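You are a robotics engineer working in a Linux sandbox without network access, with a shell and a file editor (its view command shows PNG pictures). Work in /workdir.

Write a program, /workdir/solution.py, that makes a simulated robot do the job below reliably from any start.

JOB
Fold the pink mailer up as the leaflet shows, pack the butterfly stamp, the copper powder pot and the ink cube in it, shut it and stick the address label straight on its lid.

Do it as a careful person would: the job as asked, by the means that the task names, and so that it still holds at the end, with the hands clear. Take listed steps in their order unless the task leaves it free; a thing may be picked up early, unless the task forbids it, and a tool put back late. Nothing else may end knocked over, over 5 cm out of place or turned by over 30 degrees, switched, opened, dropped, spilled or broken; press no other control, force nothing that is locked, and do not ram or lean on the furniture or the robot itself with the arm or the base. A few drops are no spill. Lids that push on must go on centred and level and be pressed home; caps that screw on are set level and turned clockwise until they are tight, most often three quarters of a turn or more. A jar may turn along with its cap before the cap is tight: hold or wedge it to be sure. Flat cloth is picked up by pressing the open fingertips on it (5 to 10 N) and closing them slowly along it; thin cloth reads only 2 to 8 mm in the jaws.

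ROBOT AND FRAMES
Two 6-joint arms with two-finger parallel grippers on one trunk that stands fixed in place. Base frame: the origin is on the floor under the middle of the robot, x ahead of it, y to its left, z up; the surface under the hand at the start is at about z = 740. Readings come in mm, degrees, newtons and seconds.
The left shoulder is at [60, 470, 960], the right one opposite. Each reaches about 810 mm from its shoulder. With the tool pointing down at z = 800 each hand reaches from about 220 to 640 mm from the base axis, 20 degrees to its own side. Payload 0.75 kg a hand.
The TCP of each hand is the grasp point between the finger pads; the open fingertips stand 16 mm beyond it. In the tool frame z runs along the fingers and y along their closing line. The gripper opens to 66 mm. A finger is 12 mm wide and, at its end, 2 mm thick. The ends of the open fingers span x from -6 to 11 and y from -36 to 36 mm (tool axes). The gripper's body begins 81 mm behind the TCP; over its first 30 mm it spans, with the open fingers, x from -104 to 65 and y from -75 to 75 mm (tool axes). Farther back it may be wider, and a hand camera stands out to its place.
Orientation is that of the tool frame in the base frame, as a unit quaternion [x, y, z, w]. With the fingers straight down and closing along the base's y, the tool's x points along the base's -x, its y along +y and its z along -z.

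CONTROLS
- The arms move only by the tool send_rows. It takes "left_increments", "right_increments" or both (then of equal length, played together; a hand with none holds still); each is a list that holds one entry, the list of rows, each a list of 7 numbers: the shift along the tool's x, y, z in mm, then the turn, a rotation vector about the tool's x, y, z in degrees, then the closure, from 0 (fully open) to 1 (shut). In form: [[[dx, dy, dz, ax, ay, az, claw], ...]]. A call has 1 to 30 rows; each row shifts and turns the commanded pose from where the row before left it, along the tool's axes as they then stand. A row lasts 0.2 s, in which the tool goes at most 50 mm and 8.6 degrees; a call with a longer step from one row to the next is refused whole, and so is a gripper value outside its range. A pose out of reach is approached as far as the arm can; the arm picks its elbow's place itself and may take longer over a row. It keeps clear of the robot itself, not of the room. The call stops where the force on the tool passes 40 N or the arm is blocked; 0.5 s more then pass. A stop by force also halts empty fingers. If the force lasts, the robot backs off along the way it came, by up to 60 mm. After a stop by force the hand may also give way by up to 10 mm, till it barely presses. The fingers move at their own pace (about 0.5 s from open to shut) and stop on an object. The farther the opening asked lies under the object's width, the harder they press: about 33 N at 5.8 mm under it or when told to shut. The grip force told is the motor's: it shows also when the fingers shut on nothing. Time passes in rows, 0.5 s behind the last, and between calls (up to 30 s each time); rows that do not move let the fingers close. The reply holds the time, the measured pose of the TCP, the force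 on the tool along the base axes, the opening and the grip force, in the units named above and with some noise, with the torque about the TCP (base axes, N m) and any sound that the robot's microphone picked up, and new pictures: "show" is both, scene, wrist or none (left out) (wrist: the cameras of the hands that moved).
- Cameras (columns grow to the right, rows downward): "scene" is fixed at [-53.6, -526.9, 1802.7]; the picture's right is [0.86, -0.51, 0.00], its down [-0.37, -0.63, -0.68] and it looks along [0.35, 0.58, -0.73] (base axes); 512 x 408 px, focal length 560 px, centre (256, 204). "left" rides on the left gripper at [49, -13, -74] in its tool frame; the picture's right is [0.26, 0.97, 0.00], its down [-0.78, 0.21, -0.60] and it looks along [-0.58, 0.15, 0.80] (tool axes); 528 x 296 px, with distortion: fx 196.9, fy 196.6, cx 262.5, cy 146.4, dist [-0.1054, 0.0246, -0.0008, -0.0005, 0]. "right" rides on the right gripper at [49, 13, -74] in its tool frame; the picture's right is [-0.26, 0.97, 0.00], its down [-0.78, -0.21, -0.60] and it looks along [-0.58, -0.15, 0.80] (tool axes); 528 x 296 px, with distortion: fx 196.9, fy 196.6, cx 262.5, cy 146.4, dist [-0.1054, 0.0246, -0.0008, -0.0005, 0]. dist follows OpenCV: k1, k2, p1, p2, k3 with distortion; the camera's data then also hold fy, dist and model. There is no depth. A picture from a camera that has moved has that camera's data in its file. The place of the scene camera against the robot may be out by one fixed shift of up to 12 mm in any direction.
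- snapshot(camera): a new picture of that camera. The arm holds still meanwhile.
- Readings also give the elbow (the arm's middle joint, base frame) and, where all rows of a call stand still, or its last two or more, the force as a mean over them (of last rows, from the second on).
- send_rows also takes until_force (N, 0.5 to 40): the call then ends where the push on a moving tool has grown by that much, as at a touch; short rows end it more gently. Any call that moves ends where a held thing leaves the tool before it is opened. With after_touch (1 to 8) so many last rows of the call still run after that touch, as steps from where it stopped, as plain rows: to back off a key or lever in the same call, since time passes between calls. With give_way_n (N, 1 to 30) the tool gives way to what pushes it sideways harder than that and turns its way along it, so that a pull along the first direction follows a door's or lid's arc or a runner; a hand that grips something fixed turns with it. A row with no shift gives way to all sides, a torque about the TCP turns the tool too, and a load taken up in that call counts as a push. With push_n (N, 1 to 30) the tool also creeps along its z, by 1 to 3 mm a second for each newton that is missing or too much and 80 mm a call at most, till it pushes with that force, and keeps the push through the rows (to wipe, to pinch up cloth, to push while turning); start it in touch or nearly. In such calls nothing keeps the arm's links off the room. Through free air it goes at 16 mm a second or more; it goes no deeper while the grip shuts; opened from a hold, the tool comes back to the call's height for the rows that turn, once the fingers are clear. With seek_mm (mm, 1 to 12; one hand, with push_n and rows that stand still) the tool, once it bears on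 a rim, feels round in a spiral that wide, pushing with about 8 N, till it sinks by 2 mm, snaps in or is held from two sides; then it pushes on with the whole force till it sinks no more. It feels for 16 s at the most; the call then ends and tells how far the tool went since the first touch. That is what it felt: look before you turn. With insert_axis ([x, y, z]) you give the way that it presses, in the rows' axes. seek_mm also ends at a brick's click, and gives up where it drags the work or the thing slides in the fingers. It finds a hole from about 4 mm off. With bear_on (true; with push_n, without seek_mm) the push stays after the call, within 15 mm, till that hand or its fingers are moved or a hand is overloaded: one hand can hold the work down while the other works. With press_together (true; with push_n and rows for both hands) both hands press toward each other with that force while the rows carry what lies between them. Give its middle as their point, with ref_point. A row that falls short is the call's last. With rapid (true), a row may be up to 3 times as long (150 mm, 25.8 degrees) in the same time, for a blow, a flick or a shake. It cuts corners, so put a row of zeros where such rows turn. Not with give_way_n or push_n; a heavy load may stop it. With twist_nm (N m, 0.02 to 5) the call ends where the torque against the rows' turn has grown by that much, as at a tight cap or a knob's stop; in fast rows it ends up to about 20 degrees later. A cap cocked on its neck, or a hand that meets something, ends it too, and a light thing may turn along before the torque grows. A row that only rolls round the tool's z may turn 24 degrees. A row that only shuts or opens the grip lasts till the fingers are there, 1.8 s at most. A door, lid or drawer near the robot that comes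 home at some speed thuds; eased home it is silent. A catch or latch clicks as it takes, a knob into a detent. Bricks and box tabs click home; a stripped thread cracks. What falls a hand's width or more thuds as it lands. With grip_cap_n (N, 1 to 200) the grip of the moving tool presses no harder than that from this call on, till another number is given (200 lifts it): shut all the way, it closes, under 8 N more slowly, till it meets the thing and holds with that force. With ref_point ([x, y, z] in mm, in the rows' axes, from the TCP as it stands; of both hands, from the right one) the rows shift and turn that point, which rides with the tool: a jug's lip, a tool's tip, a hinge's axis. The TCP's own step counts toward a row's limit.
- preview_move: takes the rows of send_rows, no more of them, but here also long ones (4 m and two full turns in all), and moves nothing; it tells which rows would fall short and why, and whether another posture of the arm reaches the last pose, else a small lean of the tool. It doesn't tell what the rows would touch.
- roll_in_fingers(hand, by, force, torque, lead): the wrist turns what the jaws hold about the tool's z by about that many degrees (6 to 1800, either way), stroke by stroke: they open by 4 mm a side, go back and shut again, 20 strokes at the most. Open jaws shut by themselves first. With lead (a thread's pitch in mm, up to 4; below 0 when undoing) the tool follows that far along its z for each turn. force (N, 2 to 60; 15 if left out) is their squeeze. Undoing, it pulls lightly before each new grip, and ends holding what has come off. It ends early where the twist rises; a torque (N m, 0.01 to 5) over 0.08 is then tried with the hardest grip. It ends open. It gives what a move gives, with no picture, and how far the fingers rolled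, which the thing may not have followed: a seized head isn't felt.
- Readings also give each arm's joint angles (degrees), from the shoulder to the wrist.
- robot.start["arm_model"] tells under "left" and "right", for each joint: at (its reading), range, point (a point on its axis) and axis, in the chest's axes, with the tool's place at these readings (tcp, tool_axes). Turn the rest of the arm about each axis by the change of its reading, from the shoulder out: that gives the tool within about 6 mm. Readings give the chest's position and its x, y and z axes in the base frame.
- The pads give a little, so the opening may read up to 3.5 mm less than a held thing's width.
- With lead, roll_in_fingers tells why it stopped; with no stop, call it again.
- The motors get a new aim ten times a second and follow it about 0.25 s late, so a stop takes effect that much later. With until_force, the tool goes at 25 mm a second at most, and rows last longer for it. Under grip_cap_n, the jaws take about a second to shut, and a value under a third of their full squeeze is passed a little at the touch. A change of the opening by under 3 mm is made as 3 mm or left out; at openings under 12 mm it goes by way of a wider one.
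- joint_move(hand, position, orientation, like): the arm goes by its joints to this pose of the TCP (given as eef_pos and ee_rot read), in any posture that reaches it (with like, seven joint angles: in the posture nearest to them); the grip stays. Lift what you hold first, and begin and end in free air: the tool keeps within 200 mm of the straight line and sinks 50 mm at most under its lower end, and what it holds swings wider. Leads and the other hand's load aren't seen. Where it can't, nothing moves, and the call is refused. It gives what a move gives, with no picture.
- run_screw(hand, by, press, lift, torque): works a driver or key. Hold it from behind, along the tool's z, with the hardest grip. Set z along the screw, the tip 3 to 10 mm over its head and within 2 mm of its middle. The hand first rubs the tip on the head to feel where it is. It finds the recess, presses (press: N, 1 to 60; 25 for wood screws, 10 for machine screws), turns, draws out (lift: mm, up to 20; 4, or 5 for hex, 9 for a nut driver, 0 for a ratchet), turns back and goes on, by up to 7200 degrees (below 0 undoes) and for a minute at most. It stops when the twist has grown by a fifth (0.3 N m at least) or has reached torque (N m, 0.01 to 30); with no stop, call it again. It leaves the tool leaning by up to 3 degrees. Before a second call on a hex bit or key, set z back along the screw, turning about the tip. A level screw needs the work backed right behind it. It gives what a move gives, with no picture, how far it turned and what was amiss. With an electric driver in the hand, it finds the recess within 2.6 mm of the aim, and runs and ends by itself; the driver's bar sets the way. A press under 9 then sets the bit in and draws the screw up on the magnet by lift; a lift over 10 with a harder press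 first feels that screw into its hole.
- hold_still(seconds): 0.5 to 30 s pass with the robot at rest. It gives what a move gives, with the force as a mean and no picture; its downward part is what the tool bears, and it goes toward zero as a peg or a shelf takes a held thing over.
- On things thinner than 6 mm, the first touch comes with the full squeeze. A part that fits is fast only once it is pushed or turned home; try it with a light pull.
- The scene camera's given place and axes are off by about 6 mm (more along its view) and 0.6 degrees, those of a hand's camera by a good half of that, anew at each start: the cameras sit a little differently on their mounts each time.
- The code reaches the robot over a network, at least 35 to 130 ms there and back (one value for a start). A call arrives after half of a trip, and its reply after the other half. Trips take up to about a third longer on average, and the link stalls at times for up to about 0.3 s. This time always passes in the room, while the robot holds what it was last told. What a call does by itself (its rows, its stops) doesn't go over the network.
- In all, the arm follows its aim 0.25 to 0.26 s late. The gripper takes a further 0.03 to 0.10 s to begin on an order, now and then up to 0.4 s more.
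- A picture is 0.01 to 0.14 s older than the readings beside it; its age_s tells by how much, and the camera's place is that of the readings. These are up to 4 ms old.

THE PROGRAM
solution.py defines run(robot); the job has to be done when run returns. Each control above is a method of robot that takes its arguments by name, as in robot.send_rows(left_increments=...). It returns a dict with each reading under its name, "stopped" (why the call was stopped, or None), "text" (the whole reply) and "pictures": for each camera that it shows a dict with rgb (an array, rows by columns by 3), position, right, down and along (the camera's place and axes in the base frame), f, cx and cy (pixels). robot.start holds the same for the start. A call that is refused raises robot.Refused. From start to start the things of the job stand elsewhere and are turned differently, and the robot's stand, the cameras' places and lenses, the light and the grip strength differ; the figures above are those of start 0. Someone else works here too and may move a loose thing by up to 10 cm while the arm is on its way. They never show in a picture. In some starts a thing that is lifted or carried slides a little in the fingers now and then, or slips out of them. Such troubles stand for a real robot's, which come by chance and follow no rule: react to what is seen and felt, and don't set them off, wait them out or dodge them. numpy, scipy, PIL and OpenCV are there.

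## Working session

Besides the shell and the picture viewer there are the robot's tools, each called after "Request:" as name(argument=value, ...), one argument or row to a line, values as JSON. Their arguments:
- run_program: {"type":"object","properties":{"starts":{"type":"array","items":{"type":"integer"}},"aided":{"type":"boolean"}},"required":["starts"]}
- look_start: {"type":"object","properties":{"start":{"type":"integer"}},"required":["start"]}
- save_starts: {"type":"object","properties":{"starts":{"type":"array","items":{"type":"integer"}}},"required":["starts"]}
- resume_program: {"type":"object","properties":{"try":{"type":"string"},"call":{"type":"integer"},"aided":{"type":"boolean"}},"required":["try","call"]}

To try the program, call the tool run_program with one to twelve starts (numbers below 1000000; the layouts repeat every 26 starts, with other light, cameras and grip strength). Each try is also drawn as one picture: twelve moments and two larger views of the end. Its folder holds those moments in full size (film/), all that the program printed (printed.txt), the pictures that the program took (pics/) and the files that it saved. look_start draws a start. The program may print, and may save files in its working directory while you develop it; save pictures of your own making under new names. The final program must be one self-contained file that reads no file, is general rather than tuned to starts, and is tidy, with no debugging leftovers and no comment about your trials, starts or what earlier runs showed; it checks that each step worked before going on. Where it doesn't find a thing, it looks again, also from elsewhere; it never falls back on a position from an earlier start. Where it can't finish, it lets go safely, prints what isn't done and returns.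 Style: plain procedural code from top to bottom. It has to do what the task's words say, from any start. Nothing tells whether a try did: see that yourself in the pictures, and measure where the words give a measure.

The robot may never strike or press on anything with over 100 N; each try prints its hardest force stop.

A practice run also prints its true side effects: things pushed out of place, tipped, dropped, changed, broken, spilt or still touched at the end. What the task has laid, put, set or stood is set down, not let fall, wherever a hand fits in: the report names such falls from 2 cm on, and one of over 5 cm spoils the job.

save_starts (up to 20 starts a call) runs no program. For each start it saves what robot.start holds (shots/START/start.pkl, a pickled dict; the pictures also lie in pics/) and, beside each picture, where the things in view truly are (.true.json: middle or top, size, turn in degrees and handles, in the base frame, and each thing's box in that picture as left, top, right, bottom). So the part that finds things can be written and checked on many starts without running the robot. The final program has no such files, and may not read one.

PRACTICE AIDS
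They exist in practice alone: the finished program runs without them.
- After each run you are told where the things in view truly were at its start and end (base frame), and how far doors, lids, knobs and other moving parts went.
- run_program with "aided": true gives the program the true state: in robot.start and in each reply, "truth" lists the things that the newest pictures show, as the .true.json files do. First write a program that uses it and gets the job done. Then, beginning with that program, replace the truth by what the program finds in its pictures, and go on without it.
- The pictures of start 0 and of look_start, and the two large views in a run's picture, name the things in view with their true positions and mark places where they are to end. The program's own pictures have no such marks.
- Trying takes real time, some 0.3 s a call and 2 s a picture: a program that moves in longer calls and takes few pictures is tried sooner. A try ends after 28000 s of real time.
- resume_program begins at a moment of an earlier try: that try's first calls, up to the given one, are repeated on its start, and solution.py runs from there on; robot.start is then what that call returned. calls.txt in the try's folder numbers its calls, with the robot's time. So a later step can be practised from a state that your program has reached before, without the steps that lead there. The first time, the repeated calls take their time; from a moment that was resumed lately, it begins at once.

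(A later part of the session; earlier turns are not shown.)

```bash
cd /workdir && wc -l src/* && cat mk.sh && cat src/a_motion.py
```

```text
  440 src/a_motion.py
  444 src/b_vision.py
 1111 src/c_job.py
  192 src/dev.py
 2187 total
#!/bin/bash
# mk.sh [upto] [checkpoint] : dev build
cd /workdir; cat src/a_motion.py src/b_vision.py src/c_job.py src/dev.py > solution.py
[ -n "$1" ] && echo "UPTO = $1" >> solution.py
if [ -n "$2" ]; then echo "CK = '$(base64 -w0 $2)'" >> solution.py; python3 -c "import pickle,sys; d=pickle.load(open('$2','rb')); print('resume at call', d['n'])"; fi
python3 -m py_compile solution.py
"""Fold the pink mailer, pack the stamp, the pot and the ink cube, shut the lid and stick the label on.

The mailer's own frame has its origin in the middle of the base, u across the width and v toward the lid.
"""
import re

import cv2
import numpy as np
from scipy.optimize import least_squares, minimize
from scipy.spatial import cKDTree
from scipy.spatial.transform import Rotation

HANDS = ('left', 'right')
SIDE = {'left': -1, 'right': 1}
JOINTS = [0, 1, 3, 4, 5, 6]
STIFFNESS = np.array([137, 210, 315, 51, 106, 20]) * 1000.0  # N mm per radian
TABLE = 740.0
CARD = 2.8
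TIP = np.array([4.0, 0.0, 16.0])  # between the fingertips, in the tool's frame
UP = np.array([0.0, 0.0, 1.0])
LID = 54.5  # v of the upright lid
SQUARE = (96, 92.5)  # angles of the hand that bring the back wall to its stop and ease it off
FEEDER = 75.0  # height of the label in its feeder
LABEL_U = 22.0  # u of the label's middle on the lid
STAMP, POT, CUBE, LABEL, TRAY = 'butterfly stamp', 'copper powder pot', 'ink cube', 'address label', 'tray'
# size, usual place in the tray (u, v) and the fingertips' height over the thing's foot
ITEMS = {STAMP: dict(size=np.array([50.0, 40, 24]), goal=(28, 2), grip=8),
         POT: dict(size=np.array([44.0, 44, 36]), goal=(-34, 26), grip=11),
         CUBE: dict(size=np.array([36.0, 36, 21]), goal=(-30, -20), grip=8)}
# each thing as boxes (middle, half size) about the middle of its top; the tray's are about the middle of its base
SHAPES = {name: [(-item['size'] * UP / 2, item['size'] / 2)] for name, item in ITEMS.items()}
SHAPES[LABEL] = [((0, 40, -36), (63, 58, 40)), ((0, -29, -2), (36, 17, 3))]
SHAPES[TRAY] = [((0, 0, 28), (90, 53, 28)), ((0, 52, 105), (122, 2, 46)), ((0, 52, 178), (73, 2, 27))]
STAGES = ('left', 'right', 'back', 'front', 'right ear', 'left ear', 'right side', 'left side', 'tray')
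S = {}  # all that is known of the robot, the mailer and the other things


class Failed(Exception):
    """A move or a step did not work."""


# ---------------------------------------------------------------- geometry and kinematics

def rotv(v):
    a = float(np.sqrt(v[0] * v[0] + v[1] * v[1] + v[2] * v[2]))
    if a < 1e-12:
        return np.eye(3)
    x, y, z = v[0] / a, v[1] / a, v[2] / a
    c, s = np.cos(a), np.sin(a)
    k = 1 - c
    return np.array([[c + x * x * k, x * y * k - z * s, x * z * k + y * s],
                     [x * y * k + z * s, c + y * y * k, y * z * k - x * s],
                     [x * z * k - y * s, y * z * k + x * s, c + z * z * k]])


def logr(R):
    return Rotation.from_matrix(R).as_rotvec()


def Rz(angle):
    return rotv([0, 0, np.radians(angle)])


def sin(angle):
    return np.sin(np.radians(angle))


def cos(angle):
    return np.cos(np.radians(angle))


def wrap(angle):
    return (angle + 180) % 360 - 180


def heading(azimuth):
    return np.array([cos(azimuth), sin(azimuth), 0])


def square(M):
    U, _, V = np.linalg.svd(np.asarray(M, float))
    return U @ V


def other(h):
    return HANDS[1 - HANDS.index(h)]


def fk(arm, q):
    """Place and axes of the tool, and a point and the direction of each joint's axis."""
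    R, t, points, axes = np.eye(3), np.zeros(3), [], []
    for i in range(6):
        p, a = R @ arm['point'][i] + t, R @ arm['axis'][i]
        points.append(p)
        axes.append(a)
        Q = rotv(a * (q[i] - arm['at'][i]))
        R, t = Q @ R, Q @ (t - p) + p
    return R @ arm['tcp'] + t, R @ arm['axes'], np.array(points), np.array(axes)


def ik(arm, p, R, q):
    """Joint angles near q for a pose, and by how much they miss it."""
    q = np.array(q, float)
    for _ in range(60):
        p0, R0, points, axes = fk(arm, q)
        e = np.r_[p - p0, 200 * logr(R @ R0.T)]
        if np.linalg.norm(e) < 0.03:
            break
        J = np.vstack([np.cross(axes, p0 - points).T, 200 * axes.T])
        d = np.linalg.solve(J.T @ J + 10 * np.eye(6), J.T @ e)
        q = np.clip(q + d * min(1, 0.3 / np.abs(d).max()), arm['range'][:, 0], arm['range'][:, 1])
    return q, np.linalg.norm(e)


def tips_at(arm, p, q):
    """The joint angles q with the first three changed so that the fingertips are at p."""
    q = q.copy()
    for _ in range(5):
        tcp, R, points, axes = fk(arm, q)
        J = np.cross(axes[:3], tcp + R @ TIP - points[:3]).T
        q[:3] += np.linalg.solve(J.T @ J + 100 * np.eye(3), J.T @ (p - tcp - R @ TIP))
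    return q


def stretched(h, p, R):
    """Hand axes leaned by up to a few degrees more where the arm would otherwise be too short."""
    d = p - 216 * R[:, 2] - S[h]['point'][1]
    axis = np.cross(R[:, 2], d / np.linalg.norm(d))
    return rotv(axis * np.clip(np.linalg.norm(d) - 590, 0, 20) / 216 / max(axis @ axis, 0.3)) @ R


def posture(h, p, R):
    """Joint angles that put the fingertips at p, with the elbow up and the wrist bent down."""
    arm, R = S[h], stretched(h, p, R)
    d = p - 216 * R[:, 2] - arm['point'][1]
    seed = np.array([SIDE[h] * np.arctan2(d[1], d[0]), 0.4, 1.6, 0, 1.0, 0])
    _, R0, _, axes = fk(arm, seed)
    seed[5] = logr(R0.T @ R)[2] * (axes[5] @ R0[:, 2])
    q, miss = ik(dict(arm, range=arm['range'] * [[1], [1], [1], [1], [1], [3]]), p - R @ TIP, R, seed)
    q[5] = np.radians(wrap(np.degrees(q[5])))
    if miss > 1 or q[2] < np.radians(20) or abs(q[5]) > np.radians(171):
        raise Failed('the %s hand cannot reach %s' % (h, np.round(p)))
    return q


def hand_axes(azimuth, tilt, roll=0.0):
    """Tool leaning by `tilt` from plumb with its tip toward `azimuth`; roll 0 has the camera below the fingers."""
    return Rz(azimuth) @ rotv([0, -np.radians(tilt), 0]) @ np.diag([-1.0, 1, -1]) @ Rz(roll)


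def hand_balls(h, width):
    """The hand as balls (x, y, z, radius) in the tool's frame."""
    finger = ((4, 2, 11, 5), (3, 7, -10, 10), (2, 11, -38, 16), (0, 10, -65, 20))
    return np.array([(x, k * (width / 2 + y), z, r) for k in (-1, 1) for x, y, z, r in finger]
                    + [(0, -54, -102, 23), (0, 54, -102, 23), (0, -25, -104, 28), (0, 25, -104, 28),
                       (-78, 0, -112, 30), (-45, 0, -135, 25), (50, 13 * SIDE[h], -80, 16),
                       (30, 13 * SIDE[h], -100, 14), (0, 0, -140, 38), (0, 0, -190, 36)], float)


# ---------------------------------------------------------------- moving the soft arms

def take(reply):
    """Note what a reply tells."""
    S['reply'] = reply
    S['clicked'] = S['clicked'] or 'click' in reply['text']
    for h in HANDS:
        arm = S[h]
        arm['read'] = np.array(reply[h + '_eef_pos']), Rotation.from_quat(reply[h + '_ee_rot']).as_matrix()
        arm['q'] = ik(arm, *arm['read'], np.radians(np.array(reply[h + '_joint angles'])[JOINTS]))[0]
        arm['width'] = reply[h + '_gripper_width']
    return reply


def setup(robot):
    S.clear()
    S.update(robot=robot, place=np.array([370.0, 0, -90]), fold=dict.fromkeys(PANELS, 0.0), creases=[], latched=[], heel=0,
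             clicked=False, seen={}, carrying=None, packed=[], goals={name: item['goal'] for name, item in ITEMS.items()})
    chest = np.array([0, 0, 960.0])
    for h in HANDS:
        model = robot.start['arm_model'][h]
        axis = np.array(model['axis'])[JOINTS]
        S[h] = dict(at=np.radians(np.array(model['at'])[JOINTS]), range=np.radians(np.array(model['range'])[JOINTS]),
                    point=np.array(model['point'])[JOINTS] + chest, axis=axis / np.linalg.norm(axis, axis=1)[:, None],
                    tcp=np.array(model['tcp']) + chest, axes=square(np.array(model['tool_axes']).T),
                    zero=np.zeros(6), mount=np.zeros(6), bias=np.zeros(6), way=np.zeros(6), press=0.0, holds=None)
    take(robot.start)
    for h in HANDS:
        S[h].update(cmd=S[h]['read'], aim=S[h]['q'].copy(), opening=min(66.0, S[h]['width']))


def where(h, point=TIP):
    """Where a point of the hand is, and the hand's axes."""
    p, R = fk(S[h], S[h]['q'] + S[h]['zero'])[:2]
    return p + R @ point, R


def aimed(h):
    """Where the fingertips were sent to, and the hand's axes."""
    p, R = fk(S[h], S[h]['aim'] + S[h]['zero'])[:2]
    return p + R @ TIP, R


def fingertip(R, width, finger):
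    """The inner edge of the lower (1) or upper (-1) fingertip in the tool's frame."""
    return TIP - [0, finger * np.sign(R[2, 1]) * width / 2, 0]


def key(p, R, width=None, press=0.0, finger=0):
    """A pose with the opening and the downward force wanted there; p places the middle of the tips or one of them."""
    if finger:
        p = p - R @ (fingertip(R, width, finger) - TIP)
    return np.asarray(p, float), R, width, float(press)


def between(h, keys, step, turn):
    """One key for each row on the way from the hand's aim through the given keys."""
    way, marks = [aimed(h) + (S[h]['opening'], S[h]['press'])], [0.0]
    for p, R, width, press in keys:
        p0, R0, width0, press0 = way[-1]
        way.append((p, R, width0 if width is None else width, press))
        marks.append(marks[-1] + max(np.linalg.norm(p - p0) / step, np.degrees(np.linalg.norm(logr(R0.T @ R))) / turn,
                                     abs(press - press0) / 2.5, 1e-6))
    times = list(np.linspace(0, marks[-1], int(np.ceil(marks[-1])) + 1)[1:])
    if len(times) > 2 and step > 8:
        times[-1:] = marks[-1] - np.array([0.45, 0.15, 0.04, 0])
    rows = []
    for t in times:
        i = int(np.clip(np.searchsorted(marks, t), 1, len(marks) - 1))
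        a, b, f = way[i - 1], way[i], (t - marks[i - 1]) / (marks[i] - marks[i - 1])
        rows.append((a[0] + f * (b[0] - a[0]), a[1] @ rotv(f * logr(a[1].T @ b[1])),
                     a[2] + f * (b[2] - a[2]), a[3] + f * (b[3] - a[3])))
    return rows


def solve(h, keys):
    """Joint readings, opening and press for each of a run of close keys."""
    arm, path = S[h], []
    q = arm['aim'] + arm['zero']
    for p, R, width, press in keys:
        before, R = q[3], stretched(h, p, R)
        q, miss = ik(arm, p - R @ TIP, R, q)
        spin = q[3] - before - np.clip(q[3] - before, -0.15, 0.15)
        if abs(q[4]) < 0.2:  # the wrist is nearly straight: lean a little rather than spin the forearm
            q, miss = tips_at(arm, p, q + [0, 0, 0, -spin, q[4] * (np.cos(spin) - 1), spin]), 0
        if miss > 1 or q[2] < np.radians(20):
            raise Failed('the %s hand cannot reach %s' % (h, np.round(p)))
        path.append((q - arm['zero'], width, press))
    return path


def wind_up(arm, q, press):
    """How far the joints must be led beyond q for the fingertips to press down with that force."""
    p, R, points, axes = fk(arm, q)
    return np.cross(axes, p + R @ TIP - points) @ (-press * UP) / STIFFNESS


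def give(h, force):
    """How far the fingertips must be led beyond a place to push there with that force."""
    p, R, points, axes = fk(S[h], S[h]['aim'])
    J = np.cross(axes, p + R @ TIP - points)
    return J.T @ (J @ force / STIFFNESS)


def friction(arm, q):
    """How far each joint trails its command."""
    p, _, points, _ = fk(arm, q)
    reach = np.linalg.norm((points[4] - points[1])[:2]) + 0.3 * np.linalg.norm((p - points[1])[:2])
    return np.radians([0.19, 0.0015 * reach - 0.02, 0.43, 0.14, 0.24, 0.21])


def commands(h, path):
    """Commanded poses and closures along a path, with the joints' friction and the wanted press fed forward."""
    arm = S[h]
    goals, last = [], arm['aim'] + wind_up(arm, arm['aim'], arm['press'])
    for aim, width, press in path:
        q = aim + wind_up(arm, aim, press)
        arm['way'] = np.clip(arm['way'] + np.degrees(q - last) / 0.05, -1, 1)
        lead = arm['bias'] + arm['way'] * friction(arm, aim)
        claw = float(np.clip(1 - width / 66, 0, 1))
        if not goals:
            goals.append(fk(arm, last + lead)[:2] + (claw,))
        goals.append(fk(arm, q + lead)[:2] + (claw,))
        arm.update(aim=aim.copy(), opening=width, press=press)
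        last = q
    return goals


def rows_to(h, p, R, claw):
    """Rows that take the commanded pose to a goal."""
    p0, R0 = S[h]['cmd']
    turn = logr(R0.T @ R)
    n = int(max(1, np.ceil(np.linalg.norm(p - p0) / 49), np.ceil(np.degrees(np.linalg.norm(turn)) / 8.5)))
    S[h]['cmd'] = (p, R)
    return [np.r_[(R0 @ rotv(turn * i / n)).T @ (p - p0) / n, np.degrees(turn) / n, claw].tolist() for i in range(n)]


def learn(arm, share):
    """Take a share of what the joints fall short of their aim as their bias."""
    error = np.clip(arm['bias'] + share * (arm['aim'] - arm['q']), -0.04, 0.04) - arm['bias']
    arm.update(bias=arm['bias'] + error, aim=arm['aim'] - error)


def send(rows, **options):
    """Send rows for one or both hands and tell why they were stopped, if they were."""
    stopped = take(S['robot'].send_rows(**{h + '_increments': [r] for h, r in rows.items()}, **options))['stopped']
    if stopped:
        for h in HANDS:
            S[h]['cmd'] = S[h]['read']
    return stopped


def play(paths, free=False, **options):
    """Send equally long paths of one or both hands. A move through free air teaches the joints' bias."""
    before = {h: S[h]['q'].copy() for h in paths}
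    goals = {h: commands(h, path) for h, path in paths.items()}
    k, n, stops = 0, max(len(g) for g in goals.values()), 0
    while k < n:
        rows, index = {h: [] for h in paths}, []
        while k < n and len(index) < 25:
            group = {h: rows_to(h, *goals[h][k]) for h in paths}
            m = max(len(g) for g in group.values())
            for h, g in group.items():
                rows[h] += g + [[0.0] * 6 + g[-1][6:]] * (m - len(g))
            index += [k] * m
            k += 1
        stopped = send(rows, **options)
        if stopped:
            row, slipped = re.search(r'row (\d+)', stopped), 'left the tool' in stopped
            stops += 1 if slipped else 3  # card that slides off the fingers does no harm
            if not row or stops > 8 or (S['carrying'] if slipped else any(h + ' hand' in stopped for h in paths)):
                for h in paths:
                    S[h].update(aim=S[h]['q'].copy(), way=np.zeros(6), press=0.0)
                raise Failed(stopped)
            for h in set(HANDS) - set(paths):  # the hand that holds the mailer bears down anew
                if S[h]['press']:
                    glide(h, [key(*aimed(h), None, max(4, S[h]['press'] - 3))])
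            k = index[int(row.group(1)) - 1]
    for h in paths:
        arm = S[h]
        if abs(arm['q'][3] - arm['aim'][3]) > 0.3:
            arm['aim'] = ik(arm, *fk(arm, arm['aim'])[:2], arm['q'])[0]
        if free:
            learn(arm, 0.8 * (np.abs(arm['way']) > 0.99) * ((arm['q'] - before[h]) * arm['way'] > np.radians(0.1)))


def glide(h, keys, step=5.0, turn=5.0, free=False):
    """Move on straight lines through keys, by at most `step` mm and `turn` degrees a row."""
    play({h: solve(h, between(h, keys, step, turn))}, free)


def route(h, q0, goal):
    """Joint angles on the way from q0 to a key, the tips on the straight line, the wrist turning by its joints."""
    arm, (p, R) = S[h], goal[:2]
    q1, (tcp, R0) = posture(h, p, R), fk(arm, q0)[:2]
    p0, way = tcp + R0 @ TIP, []
    n = int(np.ceil(max(np.linalg.norm(p - p0) / 35, np.degrees(np.abs(q1 - q0).max()) / 7, 1)))
    for t in np.r_[np.arange(1, n), n - 0.45, n - 0.15, n - 0.04, n] / n:
        q = q0 + t * (q1 - q0)
        line = tips_at(arm, p0 + t * (p - p0), q)
        way.append(line if np.abs(line - q).max() < 0.6 and line[2] > np.radians(20) else q)
    return way


def astray(h, p, limit):
    """Tell whether a hand has come to rest far from a point; its next move then starts from where it is."""
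    if np.linalg.norm(where(h)[0] - p) > limit:
        take(S['robot'].hold_still(seconds=0.5))
    if np.linalg.norm(where(h)[0] - p) <= limit:
        return False
    S[h].update(aim=S[h]['q'].copy(), cmd=S[h]['read'])
    return True


def travel(h, goal):
    """Go through free air to a key; the arm may fall short where its wrist straightens, and is then sent again."""
    arm, bias = S[h], S[h]['bias']
    width = arm['opening'] if goal[2] is None else goal[2]
    for _ in range(3):
        play({h: [(q - arm['zero'], width, 0.0) for q in route(h, arm['aim'] + arm['zero'], goal)]}, True)
        if not astray(h, goal[0], 30):
            return
        arm['bias'] = bias
    raise Failed('the %s hand has not got to %s' % (h, np.round(goal[0])))


def settle(h, goal):
    """Glide through free air to a key and make up for what the joints fall short, unless something holds them up."""
    arm, bias = S[h], S[h]['bias']
    glide(h, [goal], 15, 7, True)
    for _ in range(2):
        miss = np.linalg.norm(where(h)[0] - goal[0])
        if miss < 1.5:
            return
        learn(arm, 0.5)
        glide(h, [goal], 4, 2, True)
        if np.linalg.norm(where(h)[0] - goal[0]) > max(0.75 * miss, 6):
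            arm.update(aim=arm['aim'] + arm['bias'] - bias, bias=bias)
            glide(h, [goal], 4, 2)
            break
    if astray(h, goal[0], 22):
        raise Failed('the %s hand has not got to %s' % (h, np.round(goal[0])))


def over(goal, height):
    """The key straight above another, at least at that height over the table."""
    return (np.r_[goal[0][:2], max(TABLE + height, goal[0][2])],) + goal[1:3] + (0.0,)


def in_reach(h, goal):
    """A key drawn toward the shoulder, should it lie beyond the arm's reach."""
    d = goal[0] - 216 * goal[1][:, 2] - S[h]['point'][1]
    return (goal[0] - d * max(0, 1 - 588 / np.linalg.norm(d)),) + goal[1:]


def rise(h, height=110.0):
    here = key(*aimed(h))
    if S[h]['press'] or here[0][2] < TABLE + height - 5:
        glide(h, [here, in_reach(h, over(here, height))], 15, free=True)


def descend(h, goal, height=110.0):
    """Travel at a height to the place above a key and come down on it."""
    rise(h, height)
    travel(h, in_reach(h, over(goal, height)))
    settle(h, goal)


def grip(h, width, **options):
    play({h: [(S[h]['aim'], width, S[h]['press'])]}, **options)


def let_go(h, width=26, back=60):
    """Open the fingers and draw them back along their length."""
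    p, R = aimed(h)
    glide(h, [key(p, R)])
    grip(h, width, grip_cap_n=200)
    S[h]['holds'] = None
    glide(h, [key(p - back * R[:, 2], R)], 15)
```

```bash
cd /workdir && cat src/b_vision.py
```

```text
# ---------------------------------------------------------------- vision
HALF = [(0, 252.7), (54, 252.7), (62.2, 249.6), (68, 244.6), (71.6, 238.2), (73.1, 231), (73.2, 205.9), (78.2, 205.9),
        (78.2, 198.9), (121.8, 183.7), (121.8, 150.1), (113.9, 136.4), (105.7, 124.9), (97.5, 116.4), (88, 109.7),
        (79, 106.7), (79, 105.3), (86, 105.3), (86, 103.3), (108.5, 101.5), (133.2, 87.2), (133.2, 58.6), (129.6, 54.4),
        (130, 53.2), (142.9, 53.2), (142.9, 49.5), (200.3, 46.2), (200.3, 9.2), (203.1, 7.2)]
HALF += [(x, -y) for x, y in HALF[:16:-1]] + [(11, -105.3), (9.5, -99.6), (5.5, -95.6), (0, -94.1)]


def edge_points(poly, step):
    P, N = [], []
    for a, b in zip(poly, poly[1:]):
        L = np.linalg.norm(b - a)
        n = max(1, int(L / step))
        P += [a + (b - a) * (i + 0.5) / n for i in range(n)]
        N += [[(a - b)[1] / L, (b - a)[0] / L]] * n
    return np.array(P), np.array(N)


BLANK = np.array(HALF + [(-x, y) for x, y in HALF[-2::-1]], float)
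RIM, RIM_NORMAL = edge_points(BLANK, 0.5)
RIM_TREE = cKDTree(RIM)


def cam_pose(pic):
    return np.array(pic['position'], float), square(np.array([pic['right'], pic['down'], pic['along']]).T)


def project(pic, q):
    z = np.maximum(q[..., 2], 1e-3)
    x, y = q[..., 0] / z, q[..., 1] / z
    if 'dist' in pic:
        k1, k2, p1, p2, _ = pic['dist']
        r2 = np.minimum(x * x + y * y, 6)
        k = 1 + k1 * r2 + k2 * r2 * r2
        x, y = x * k + 2 * p1 * x * y + p2 * (r2 + 2 * x * x), y * k + p1 * (r2 + 2 * y * y) + 2 * p2 * x * y
    return np.stack([pic['f'] * x + pic['cx'], pic.get('fy', pic['f']) * y + pic['cy']], -1)


def rays(pic, uv):
    uv = np.asarray(uv, float).reshape(-1, 2)
    x = xd = (uv[:, 0] - pic['cx']) / pic['f']
    y = yd = (uv[:, 1] - pic['cy']) / pic.get('fy', pic['f'])
    if 'dist' in pic:
        k1, k2, p1, p2, _ = pic['dist']
        for _ in range(20):
            r2 = x * x + y * y
            k = 1 + k1 * r2 + k2 * r2 * r2
            x, y = (xd - 2 * p1 * x * y - p2 * (r2 + 2 * x * x)) / k, (yd - p1 * (r2 + 2 * y * y) - 2 * p2 * x * y) / k
    return np.stack([x, y, np.ones_like(x)], -1)


def dark_mask(rgb):
    """Where a picture shows the robot or something else that is dark and colourless."""
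    return cv2.morphologyEx((~lit(rgb, 0.42) & (colours(rgb)[1] < 0.25) | ~lit(rgb, 0.25)).astype(np.uint8), cv2.MORPH_OPEN, np.ones((3, 3)))


def colours(rgb):
    """How pink and how red each pixel is, whatever its brightness."""
    L = np.log(cv2.GaussianBlur(rgb.astype(np.float32), (0, 0), 0.7) + 6)
    return L[..., 2] + 0.6 * L[..., 0] - 1.6 * L[..., 1], L[..., 0] - L[..., 1]


def card_colour(rgb):
    """The pinkness of the card in a picture that shows much of the flat blank."""
    pinkness = colours(rgb)[0][lit(rgb, 0.42)]
    return np.median(pinkness[pinkness > np.percentile(pinkness, 97) - 0.15])


def lit(rgb, share):
    v = cv2.GaussianBlur(rgb.max(-1).astype(np.float32), (0, 0), 0.7)
    return v > share * np.percentile(v, 85)


def card_share(rgb, level):
    """How much of each pixel is pink card; along its edges by the mix of the colours on either side."""
    mix = cv2.GaussianBlur(rgb.astype(np.float32) @ np.float32([0.45, -1.45, 1]), (0, 0), 0.6)
    pinkness, redness = colours(rgb)
    pink = cv2.morphologyEx(((pinkness > level - 0.14) & (redness > 0.1) & lit(rgb, 0.25)).astype(np.uint8), cv2.MORPH_OPEN, np.ones((3, 3)))
    core, near = cv2.erode(pink, np.ones((3, 3))), cv2.dilate(pink, np.ones((7, 7)))
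    rest = 1 - np.maximum(near, cv2.dilate(dark_mask(rgb), np.ones((5, 5))))
    high, low = [cv2.GaussianBlur(mix * w, (0, 0), 4) / (cv2.GaussianBlur(w.astype(np.float32), (0, 0), 4) + 1e-6) for w in (core, rest)]
    share = np.clip((mix - low) / np.maximum(high - low, 4), 0, 1) * near
    return np.maximum(share, cv2.erode(pink, np.ones((5, 5))))


def pink_edge(rgb, level):
    """Points on the outline of the card."""
    big = cv2.resize(card_share(rgb, level), None, fx=4, fy=4, interpolation=cv2.INTER_LINEAR) > 0.5
    lines = cv2.findContours(big.astype(np.uint8), cv2.RETR_EXTERNAL, cv2.CHAIN_APPROX_NONE)[0]
    uv = (np.vstack([[[0, 0]]] + [c[:, 0] for c in lines if cv2.contourArea(c) > 1000])[::8] + 0.5) / 4
    clear = cv2.erode(1 - dark_mask(rgb), np.ones((9, 9)), borderValue=0)
    return uv[clear[uv[:, 1].astype(int), uv[:, 0].astype(int)] > 0]


def view(h):
    """A new picture of a hand's camera with the arm's readings."""
    pic = dict(S['robot'].snapshot(camera=h)['pictures'][h])
    c, C = cam_pose(pic)
    p, R = S[h]['read']
    pic.update(hand=h, q=S[h]['q'].copy(), seat=(R.T @ (c - p), R.T @ C))
    return pic


def camera(pic, zero=None, mount=None):
    arm = S[pic['hand']]
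    zero = arm['zero'] if zero is None else zero
    mount = arm['mount'] if mount is None else mount
    p, R = fk(arm, pic['q'] + zero)[:2]
    return p + R @ (pic['seat'][0] + mount[:3]), R @ rotv(mount[3:]) @ pic['seat'][1]


def make_panels():
    """Each panel: its parent, a point on its crease, the direction it lies in, and its outline on the flat blank."""
    def both(half):
        return half + [(-u, v) for u, v in half[::-1]]
    ear = [(84.8, 53.4), (129.6, 54.4), (133.2, 58.6), (133.2, 87.2), (108.5, 101.5), (84.8, 103.3)]
    panels = {
        'base': (None, (0, 51.5), (0, -1), both([(88.2, -51.5), (88.2, 51.5)])),
        'front': ('base', (0, -51.5), (0, -1), both([(84.8, -51.5), (86, -105.3), (11, -105.3), (9.5, -99.6), (5.5, -95.6), (1, -94.1)])),
        'back': ('base', (0, 51.5), (0, 1), both([(84.8, 51.5), (86, 105.0)])),
        'lid': ('back', (0, 104.6), (0, 1), both([(78.6, 104.6), (78.2, 205.4)])),
        'tuck': ('lid', (0, 204.7), (0, 1), both([(73.2, 204.7), (73.1, 231), (71.6, 238.2), (68, 244.6), (62.2, 249.6), (54, 252.7)]))}
    for h, s in SIDE.items():
        for name, parent, crease, outline in (
                ('front ear', 'front', 84.8, [(u, -v) for u, v in ear]),
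                ('back ear', 'back', 84.8, ear),
                ('outer', 'base', 88.2, [(88.2, -53.2), (142.2, -53.2), (142.2, 53.2), (88.2, 53.2)]),
                ('top', h + ' outer', 141.25, [(141.25, -49.5), (148.1, -49.2), (148.1, 49.2), (141.25, 49.5)]),
                ('inner', h + ' top', 148.1, [(148.1, -49.2), (200.3, -46.2), (200.3, -9.2), (203.1, -7.2), (203.1, 7.2),
                                              (200.3, 9.2), (200.3, 46.2), (148.1, 49.2)]),
                ('wing', 'lid', 76.8, [(76.8, 106.3), (88, 109.7), (97.5, 116.4), (105.7, 124.9), (113.9, 136.4), (121.8, 150.1),
                                       (121.8, 183.7), (76.8, 199.4)])):
            panels[h + ' ' + name] = (parent, (s * crease, 0), (s, 0), [(s * u, v) for u, v in outline])
    return panels


PANELS = make_panels()
INDEX = {name: 3 + i for i, name in enumerate(PANELS)}  # the mailer's parameters are x, y, yaw and its creases' angles
NOISE = 12.0
PANEL_EDGE = {name: np.pad(edge_points(np.array(panel[3] + panel[3][:1], float), 3)[0], ((0, 0), (0, 1))) for name, panel in PANELS.items()}


def panel_frames(fold, place):
    """For each panel the turn and shift that take its flat (u, v, 0) to the base frame."""
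    frames = {None: (Rz(place[2]), np.array([place[0], place[1], TABLE + CARD / 2]))}
    for name, (parent, crease, out, _) in PANELS.items():
        R, t = frames[parent]
        Q = rotv(np.radians(fold.get(name, 0.0)) * np.array([out[1], -out[0], 0]))
        c = np.array([crease[0], crease[1], 0])
        frames[name] = R @ Q, t + R @ (c - Q @ c)
    del frames[None]
    return frames


def panel_masks(outline):
    """A panel on the flat blank, one pixel a millimetre with u = v = 0 at (210, 110), softened for each coarseness."""
    fine = np.zeros((370 * 8, 420 * 8), np.uint8)
    cv2.fillPoly(fine, [np.int32(np.round((np.array(outline) + [210.5, 110.5]) * 8 - 0.5))], 255)
    mask = cv2.resize(fine, (420, 370), interpolation=cv2.INTER_AREA).astype(np.float32) / 255
    return {k: cv2.GaussianBlur(mask, (0, 0), 0.8 * k) for k in (1, 2, 4)}


PANEL_MASKS = {name: panel_masks(panel[3]) for name, panel in PANELS.items()}


def shrunk(image, k):
    return cv2.resize(image, None, fx=1 / k, fy=1 / k, interpolation=cv2.INTER_AREA)


def read_card(pic):
    """A picture at coarseness 1, 2 and 4, with each pixel's ray, weight and weighted share of card."""
    card = card_share(pic['rgb'], S[pic['hand']]['pink'])
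    weight = 1 - cv2.dilate(dark_mask(pic['rgb']), np.ones((5, 5))).astype(np.float32)
    rows, columns = card.shape
    D = rays(pic, np.mgrid[:columns, :rows].T + 0.5).reshape(rows, columns, 3).astype(np.float32)
    return {k: dict(pic, k=k, pose=camera(pic), rays=shrunk(D, k), weight=shrunk(weight, k), card=shrunk(card * weight, k)) for k in (1, 2, 4)}


def draw_mailer(pic, frames):
    """The share of card that each pixel would show."""
    c, C = pic['pose']
    card = np.zeros_like(pic['card'])
    for name, (R, t) in frames.items():
        uv = project(pic, (PANEL_EDGE[name][::4] @ R.T + t - c) @ C) / pic['k']
        (x0, y0), (x1, y1) = np.maximum([uv.min(0) - 4, uv.max(0) + 5], 0).astype(int)
        box, eye = np.s_[y0:y1, x0:x1], (R.T @ (c - t)).astype(np.float32)
        if card[box].size and abs(eye[2]) > CARD:
            D = cv2.transform(pic['rays'][box], R.T @ C)
            k = -eye[2] / (D[..., 2] + 1e-9)
            card[box] += (k > 0) * cv2.remap(PANEL_MASKS[name][pic['k']], eye[0] + 210 + k * D[..., 0], eye[1] + 110 + k * D[..., 1], cv2.INTER_LINEAR)
    return np.minimum(card, 1)


def unlike(views, x, k, blur=0.8):
    """Pixel by pixel, how the mailer with place and angles x differs from the pictures."""
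    frames = panel_frames(dict(zip(PANELS, x[3:])), x[:3])
    return k * np.concatenate([cv2.GaussianBlur(draw_mailer(v[k], frames) * v[k]['weight'] - v[k]['card'], (0, 0), blur).ravel() for v in views])


def cost(r, x, prior):
    return r @ r + NOISE * np.log1p(((x - prior[0]) / prior[1]) ** 2).sum()


def scan(views, x, prior, i, grid):
    """The best of x and of its variants that have the values of a grid from index i on."""
    options = [x] + [np.r_[x[:i], values, x[i + np.size(values):]] for values in grid]
    return min(options, key=lambda y: cost(unlike(views, y, 4), y, prior))


def refine(views, x, prior, free, k, rounds, blur=0.8):
    """Damped Gauss-Newton steps on some of the parameters, each drawn toward what is expected of it."""
    r = unlike(views, x, k, blur)
    for _ in range(rounds):
        J = np.array([unlike(views, x + k * e, k, blur) - unlike(views, x - k * e, k, blur) for e in np.eye(len(x))[free]]) / (2 * k)
        pull = (NOISE / (prior[1] ** 2 + (x - prior[0]) ** 2))[free]
        step = np.zeros(len(x))
        step[free] = -np.linalg.solve(J @ J.T + np.diag(pull + 0.02), J @ r + pull * (x - prior[0])[free])
        options = [(r, x)] + [(unlike(views, x + f * step, k, blur), x + f * step) for f in (0.4, 1, 2)]
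        r, better = min(options, key=lambda option: cost(*option, prior))
        x, change = better, np.abs(better - x).max()
        if change < 0.25 * k:
            break
    return x


def fit_place(views, x, prior, reach=100):
    x = scan(views, x, prior, 0, x[:2] + reach * np.mgrid[-1:1:9j, -1:1:9j].reshape(2, -1).T)
    x = scan(views, x, prior, 2, x[2] + np.arange(-40, 41, 8))
    return refine(views, x, prior, [0, 1, 2], 4, 8, 1.5)


def fit_creases(views, x, prior, creases):
    """Try each crease at all angles; the three of a side go together."""
    for name in creases:
        grid = np.arange(0, 31, 5) if name == 'base' else np.arange(-40, 131, 8)
        if name.endswith('outer'):
            grid = [(a, min(0.7 * b, 90), max(0.3 * b, b - 90)) for a in range(0, 91, 10) for b in range(0, 181, 20)]
        if not name.endswith(('top', 'inner')):
            x = scan(views, x, prior, INDEX[name], grid)
    return x


def believed(creases=()):
    """The mailer's place and angles as last known, and how far each may be out."""
    return np.r_[S['place'], [S['fold'][name] for name in PANELS]], np.r_[15, 15, 6, [15 if name in creases else 2 for name in PANELS]]


def confirmed(views, x):
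    """The share of the mailer's outline that the pictures fill with card."""
    drawn = [draw_mailer(v[2], panel_frames(dict(zip(PANELS, x[3:])), x[:3])) for v in views]
    return sum(np.sum(d * v[2]['card']) for d, v in zip(drawn, views)) / (sum(np.sum(d * v[2]['weight']) for d, v in zip(drawn, views)) + 30)


def fit_mailer(views, creases):
    """The parameters of the mailer that explain the pictures best; the creases named may have moved far."""
    prior = believed(creases)
    starts = prior[0], fit_creases(views, prior[0], prior, creases)
    options = [fit_creases(views, fit_place(views, x, prior), prior, creases) for x in starts[:1 + np.any(starts[0] != starts[1])]]
    x = min(options, key=lambda y: cost(unlike(views, y, 4), y, prior))
    free = [0, 1, 2] + [INDEX[name] for name in PANELS if name in creases or name not in S['latched'] + ['base']]
    for k, rounds in ((4, 4), (2, 3), (1, 2)):
        x = refine(views, x, prior, free, k, rounds)
    return x


def locate(hands):
    """Measure the mailer's place and the creases that are being worked on with the cameras of some hands."""
    views = [read_card(view(h)) for h in hands]
    creases = S['creases']
    if S['fold']['back'] > 20 and not (S['latched'] or 'base' in creases or any(S[h]['press'] for h in HANDS)):
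        creases = ['base'] + creases  # the lid's weight may rock a base up that nothing holds down
    x = fit_mailer(views, creases)
    if confirmed(views, x) < 0.6:
        return False
    S['place'] = np.r_[x[:2], wrap(x[2])]
    S['fold'].update({name: x[INDEX[name]] for name in creases})
    S['fold']['base'] = max(S['fold']['base'], 0)
    return True


def find_blank():
    """Find the flat blank anywhere in front of the robot."""
    pics = [view(h) for h in HANDS]
    for pic in pics:
        S[pic['hand']]['pink'] = card_colour(pic['rgb'])
    views, prior = [read_card(pic) for pic in pics], believed()
    x = scan(views, prior[0], prior, 0, np.mgrid[240:561:40, -200:241:40, -180:180:20].reshape(3, -1).T)
    x = fit_place(views, x, prior, 40)
    S['place'] = np.r_[x[:2], wrap(x[2])]
    return confirmed(views, x) > 0.6


def on_blank(pic, c, C, place):
    D = pic['rays'] @ C.T
    t = (TABLE + CARD - c[2]) / np.minimum(D[:, 2], -1e-2)
    P = (c + D * t[:, None] - [place[0], place[1], 0]) @ Rz(place[2])
    return P[:, :2], t * np.linalg.norm(pic['rays'], axis=1) / pic['f']


def fit_camera(pic, place):
    """Pose of the camera from the outline of the flat blank, and its information matrix."""
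    c, C = camera(pic)
    x = np.zeros(6)
    W = np.diag([15.0 ** -2] * 3 + [0.08 ** -2] * 3)
    steps = np.diag([1e-2] * 3 + [1e-4] * 3)
    for scale in (14, 12, 10, 8, 6, 4, 3, 2, 2, 1.5, 1, 1, 1, 1):
        P, px = on_blank(pic, c + x[:3], rotv(x[3:]) @ C, place)
        d, j = RIM_TREE.query(P)
        r = ((P - RIM[j]) * RIM_NORMAL[j]).sum(1) / px
        J = np.stack([((on_blank(pic, c + (x + e)[:3], rotv((x + e)[3:]) @ C, place)[0] - P) * RIM_NORMAL[j]).sum(1) / px / e.max()
                      for e in steps], 1)
        w = 1 / (1 + (d / px / scale) ** 2) ** 2 / scale ** 2 / 2
        H = J.T @ (J * w[:, None])
        x -= np.linalg.solve(H + W, J.T @ (w * r) + W @ x)
    return c + x[:3], rotv(x[3:]) @ C, H, int(np.sum(d / px < 1))


def calibrate(pics):
    """Joint zeros, camera mounts and the blank's place from pictures of the flat blank."""
    seen, prior = [], believed()
    for h in HANDS:
        S[h]['pink'] = np.median([card_colour(pic['rgb']) for pic in pics if pic['hand'] == h])
    for pic in pics:
        place = fit_place([read_card(pic)], prior[0], prior, 60)[:3]
        pic['rays'] = rays(pic, pink_edge(pic['rgb'], S[pic['hand']]['pink']))
        c, C, H, count = fit_camera(pic, place)
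        noise = np.linalg.inv(H + 1e-6 * np.eye(6)) + np.diag([0.6 ** 2] * 3 + [0.003 ** 2] * 3)
        if count > 80:
            seen.append((pic, c - np.r_[place[:2], 0], C, place[2], np.linalg.cholesky(np.linalg.inv(noise)).T))
    if any(sum(pic['hand'] == h for pic, *_ in seen) < 4 for h in HANDS):
        return False
    spread = np.r_[np.tile(np.r_[np.radians([1, 0.6, 0.6, 2.5, 2.5, 2.5]), [4] * 3, np.radians([0.3] * 3)], 2), 40, 40, 8]

    def misfit(x):
        x, out = x * spread, [x]
        place = S['place'] + x[24:]
        for pic, c, C, yaw, L in seen:
            k, Y = 12 * HANDS.index(pic['hand']), Rz(place[2] - yaw)
            c1, C1 = camera(pic, x[k:k + 6], x[k + 6:k + 12])
            out.append(L @ np.r_[c1 - Y @ c - np.r_[place[:2], 0], logr(C1 @ (Y @ C).T)])
        return np.concatenate(out)

    fit = least_squares(misfit, np.zeros(27), loss='soft_l1', f_scale=2.0)
    S['chi'] = np.sqrt(2 * fit.cost / len(fit.fun)), len(seen)
    if fit.cost > 2 * len(fit.fun):
        return False
    x = fit.x * spread
    for k, h in enumerate(HANDS):
        S[h]['zero'], S[h]['mount'] = x[12 * k:12 * k + 6], x[12 * k + 6:12 * k + 12]
    S['place'] += x[24:]
    return True


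def patch(x0, x1, y0, y1):
    return [(x0, y0), (x1, y0), (x1, y1), (x0, y1)]


def ring(radius):
    return [(radius * cos(a), radius * sin(a)) for a in range(0, 360, 10)]


WING = [(1, 1), (7, 12.5), (12, 15.5), (17, 16.3), (20.5, 12.5), (19.5, 6.5), (15.2, 0), (16.4, -7), (15, -13.3), (9.7, -16.3), (4.5, -13), (1, -4),
        (5, -12.3), (9.7, -14.5), (13.3, -12), (14.4, -6.7), (13.3, 0), (17.5, 7), (18.5, 12), (16.3, 14.4), (12, 14.3), (7.3, 11.8)]
WOOD, SHADE, INK = (160, 125, 78), (105, 62, 72), (45, 42, 38)
# each thing from above: the radius that is compared, the grounds it may lie on, and its coloured shapes
LOOKS = {STAMP: (32, (WOOD, SHADE), [((190, 162, 110), patch(-25, 25, -20, 20)), ((145, 122, 84), ring(8)), (INK, patch(-1.4, 1.4, -7, 5)),
                                     (INK, WING), (INK, [(-x, y) for x, y in WING])]),
         POT: (28, (WOOD, SHADE), [((55, 55, 56), ring(22))]),
         CUBE: (26, (WOOD, SHADE), [((190, 186, 176), patch(-18, 18, -3, 18)), ((95, 93, 88), patch(-14, 14, 3, 11)), ((80, 120, 165), patch(-18, 18, -18, -3))]),
         LABEL: (58, ((60, 62, 66), (215, 145, 160)), [((225, 225, 222), patch(-35, 35, -45, 45)), ((150, 150, 150), patch(-30, 28, 31, 40)),
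                                                     ((195, 195, 193), patch(-30, 10, -7, 25)), ((125, 125, 125), patch(-24, 24, -35, -18))])}
SURE = {STAMP: 0.45, POT: 0.58, CUBE: 0.5, LABEL: 0.68}


def tones(rgb):
    L = np.log(rgb.astype(np.float32) + 15)
    return L @ np.float32([[0.2, 2, 0], [0.6, -2, -1.2], [0.2, 0, 1.2]])


def pattern(name, ground, yaw, step):
    """The tones of a thing on a ground, less their mean, with pixels `step` mm wide, and the disc that they fill."""
    radius, _, shapes = LOOKS[name]
    n = radius // step
    rgb = np.full((8 * n, 8 * n, 3), ground, np.uint8)
    for colour, outline in shapes:
        cv2.fillPoly(rgb, [np.int32(np.round(np.array(outline) @ Rz(yaw)[:2, :2].T * 4 / step + 4 * n - 0.5))], colour)
    T = tones(cv2.GaussianBlur(shrunk(rgb, 4), (0, 0), 0.8))
    disc = (np.hypot(*np.mgrid[-n:n, -n:n] + 0.5) < n).astype(np.float32)
    return (T - T[disc > 0].mean(0)) * disc[..., None], disc


def from_above(pic, middle, yaw, half):
    """The level plane round a point as the picture shows it, one pixel a millimetre."""
    c, C = camera(pic)
    P = middle + np.pad(np.mgrid[-half:half, -half:half].T + 0.5, ((0, 0), (0, 0), (0, 1))) @ Rz(yaw).T
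    return cv2.remap(pic['rgb'], np.float32(project(pic, (P - c) @ C) - 0.5), None, cv2.INTER_LINEAR, borderMode=cv2.BORDER_REPLICATE)


def likeness(product, variance, T):
    """The correlation of a pattern with an image; faint contrast counts for less."""
    return product / np.sqrt((np.maximum(variance, 0) + 0.1 * np.sum(T ** 2)) * np.sum(T ** 2))


def in_sight(pic, middle, half):
    """Which points of a level grid, 2 mm fine, a picture shows from steeply above."""
    c, C = camera(pic)
    D = middle - c + np.pad(np.mgrid[-half:half + 1:2, -half:half + 1:2].T, ((0, 0), (0, 0), (0, 1)))
    uv = project(pic, D @ C)
    return (np.hypot(D[..., 0], D[..., 1]) < -1.4 * D[..., 2]) & (uv > 10).all(-1) & (uv < np.array(pic['rgb'].shape[1::-1]) - 10).all(-1)


def match(pic, name, middle, half):
    """How well a thing's top is matched in a picture within `half` of a point, and its middle and turn there."""
    radius, grounds, _ = LOOKS[name]
    image, shown = tones(shrunk(from_above(pic, middle, 0, half + radius), 2)), in_sight(pic, middle, half)
    disc = pattern(name, grounds[0], 0, 2)[1]
    total = sum(cv2.matchTemplate(image[..., i], disc, cv2.TM_CCORR) ** 2 for i in range(3))
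    variance = cv2.matchTemplate((image ** 2).sum(-1), disc, cv2.TM_CCORR) - total / disc.sum()
    options = []
    for ground in grounds:
        for yaw in range(0, 1 if name == POT else 360, 12):
            T = pattern(name, ground, yaw, 2)[0]
            _, value, _, corner = cv2.minMaxLoc(shown * likeness(cv2.matchTemplate(image, T, cv2.TM_CCORR), variance, T))
            options.append((value, corner, yaw, ground))
    value, corner, yaw, ground = max(options)
    T, disc = pattern(name, ground, 0, 1)

    def mismatch(x):
        seen = tones(from_above(pic, np.r_[x[:2], middle[2]], x[2], radius))[disc > 0]
        return -likeness(np.sum(seen * T[disc > 0]), np.sum((seen - seen.mean(0)) ** 2), T)

    x = np.r_[middle[:2] + 2 * np.array(corner) - half, yaw]
    fit = minimize(mismatch, x, method='Nelder-Mead', options=dict(initial_simplex=x + np.eye(4, 3) * [2, 2, 6], xatol=0.1, fatol=1e-3))
    return min(-fit.fun, value + 0.2), np.r_[fit.x[:2], middle[2]], fit.x[2]


def spot(name, h, top=None):
    """Look for a thing round a point, by default where it was last seen."""
    score, *seen = match(view(h), name, S['seen'][name][0] if top is None else top, 110)
    if score > SURE[name]:
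        S['seen'][name] = tuple(seen)
    return score > SURE[name]
```

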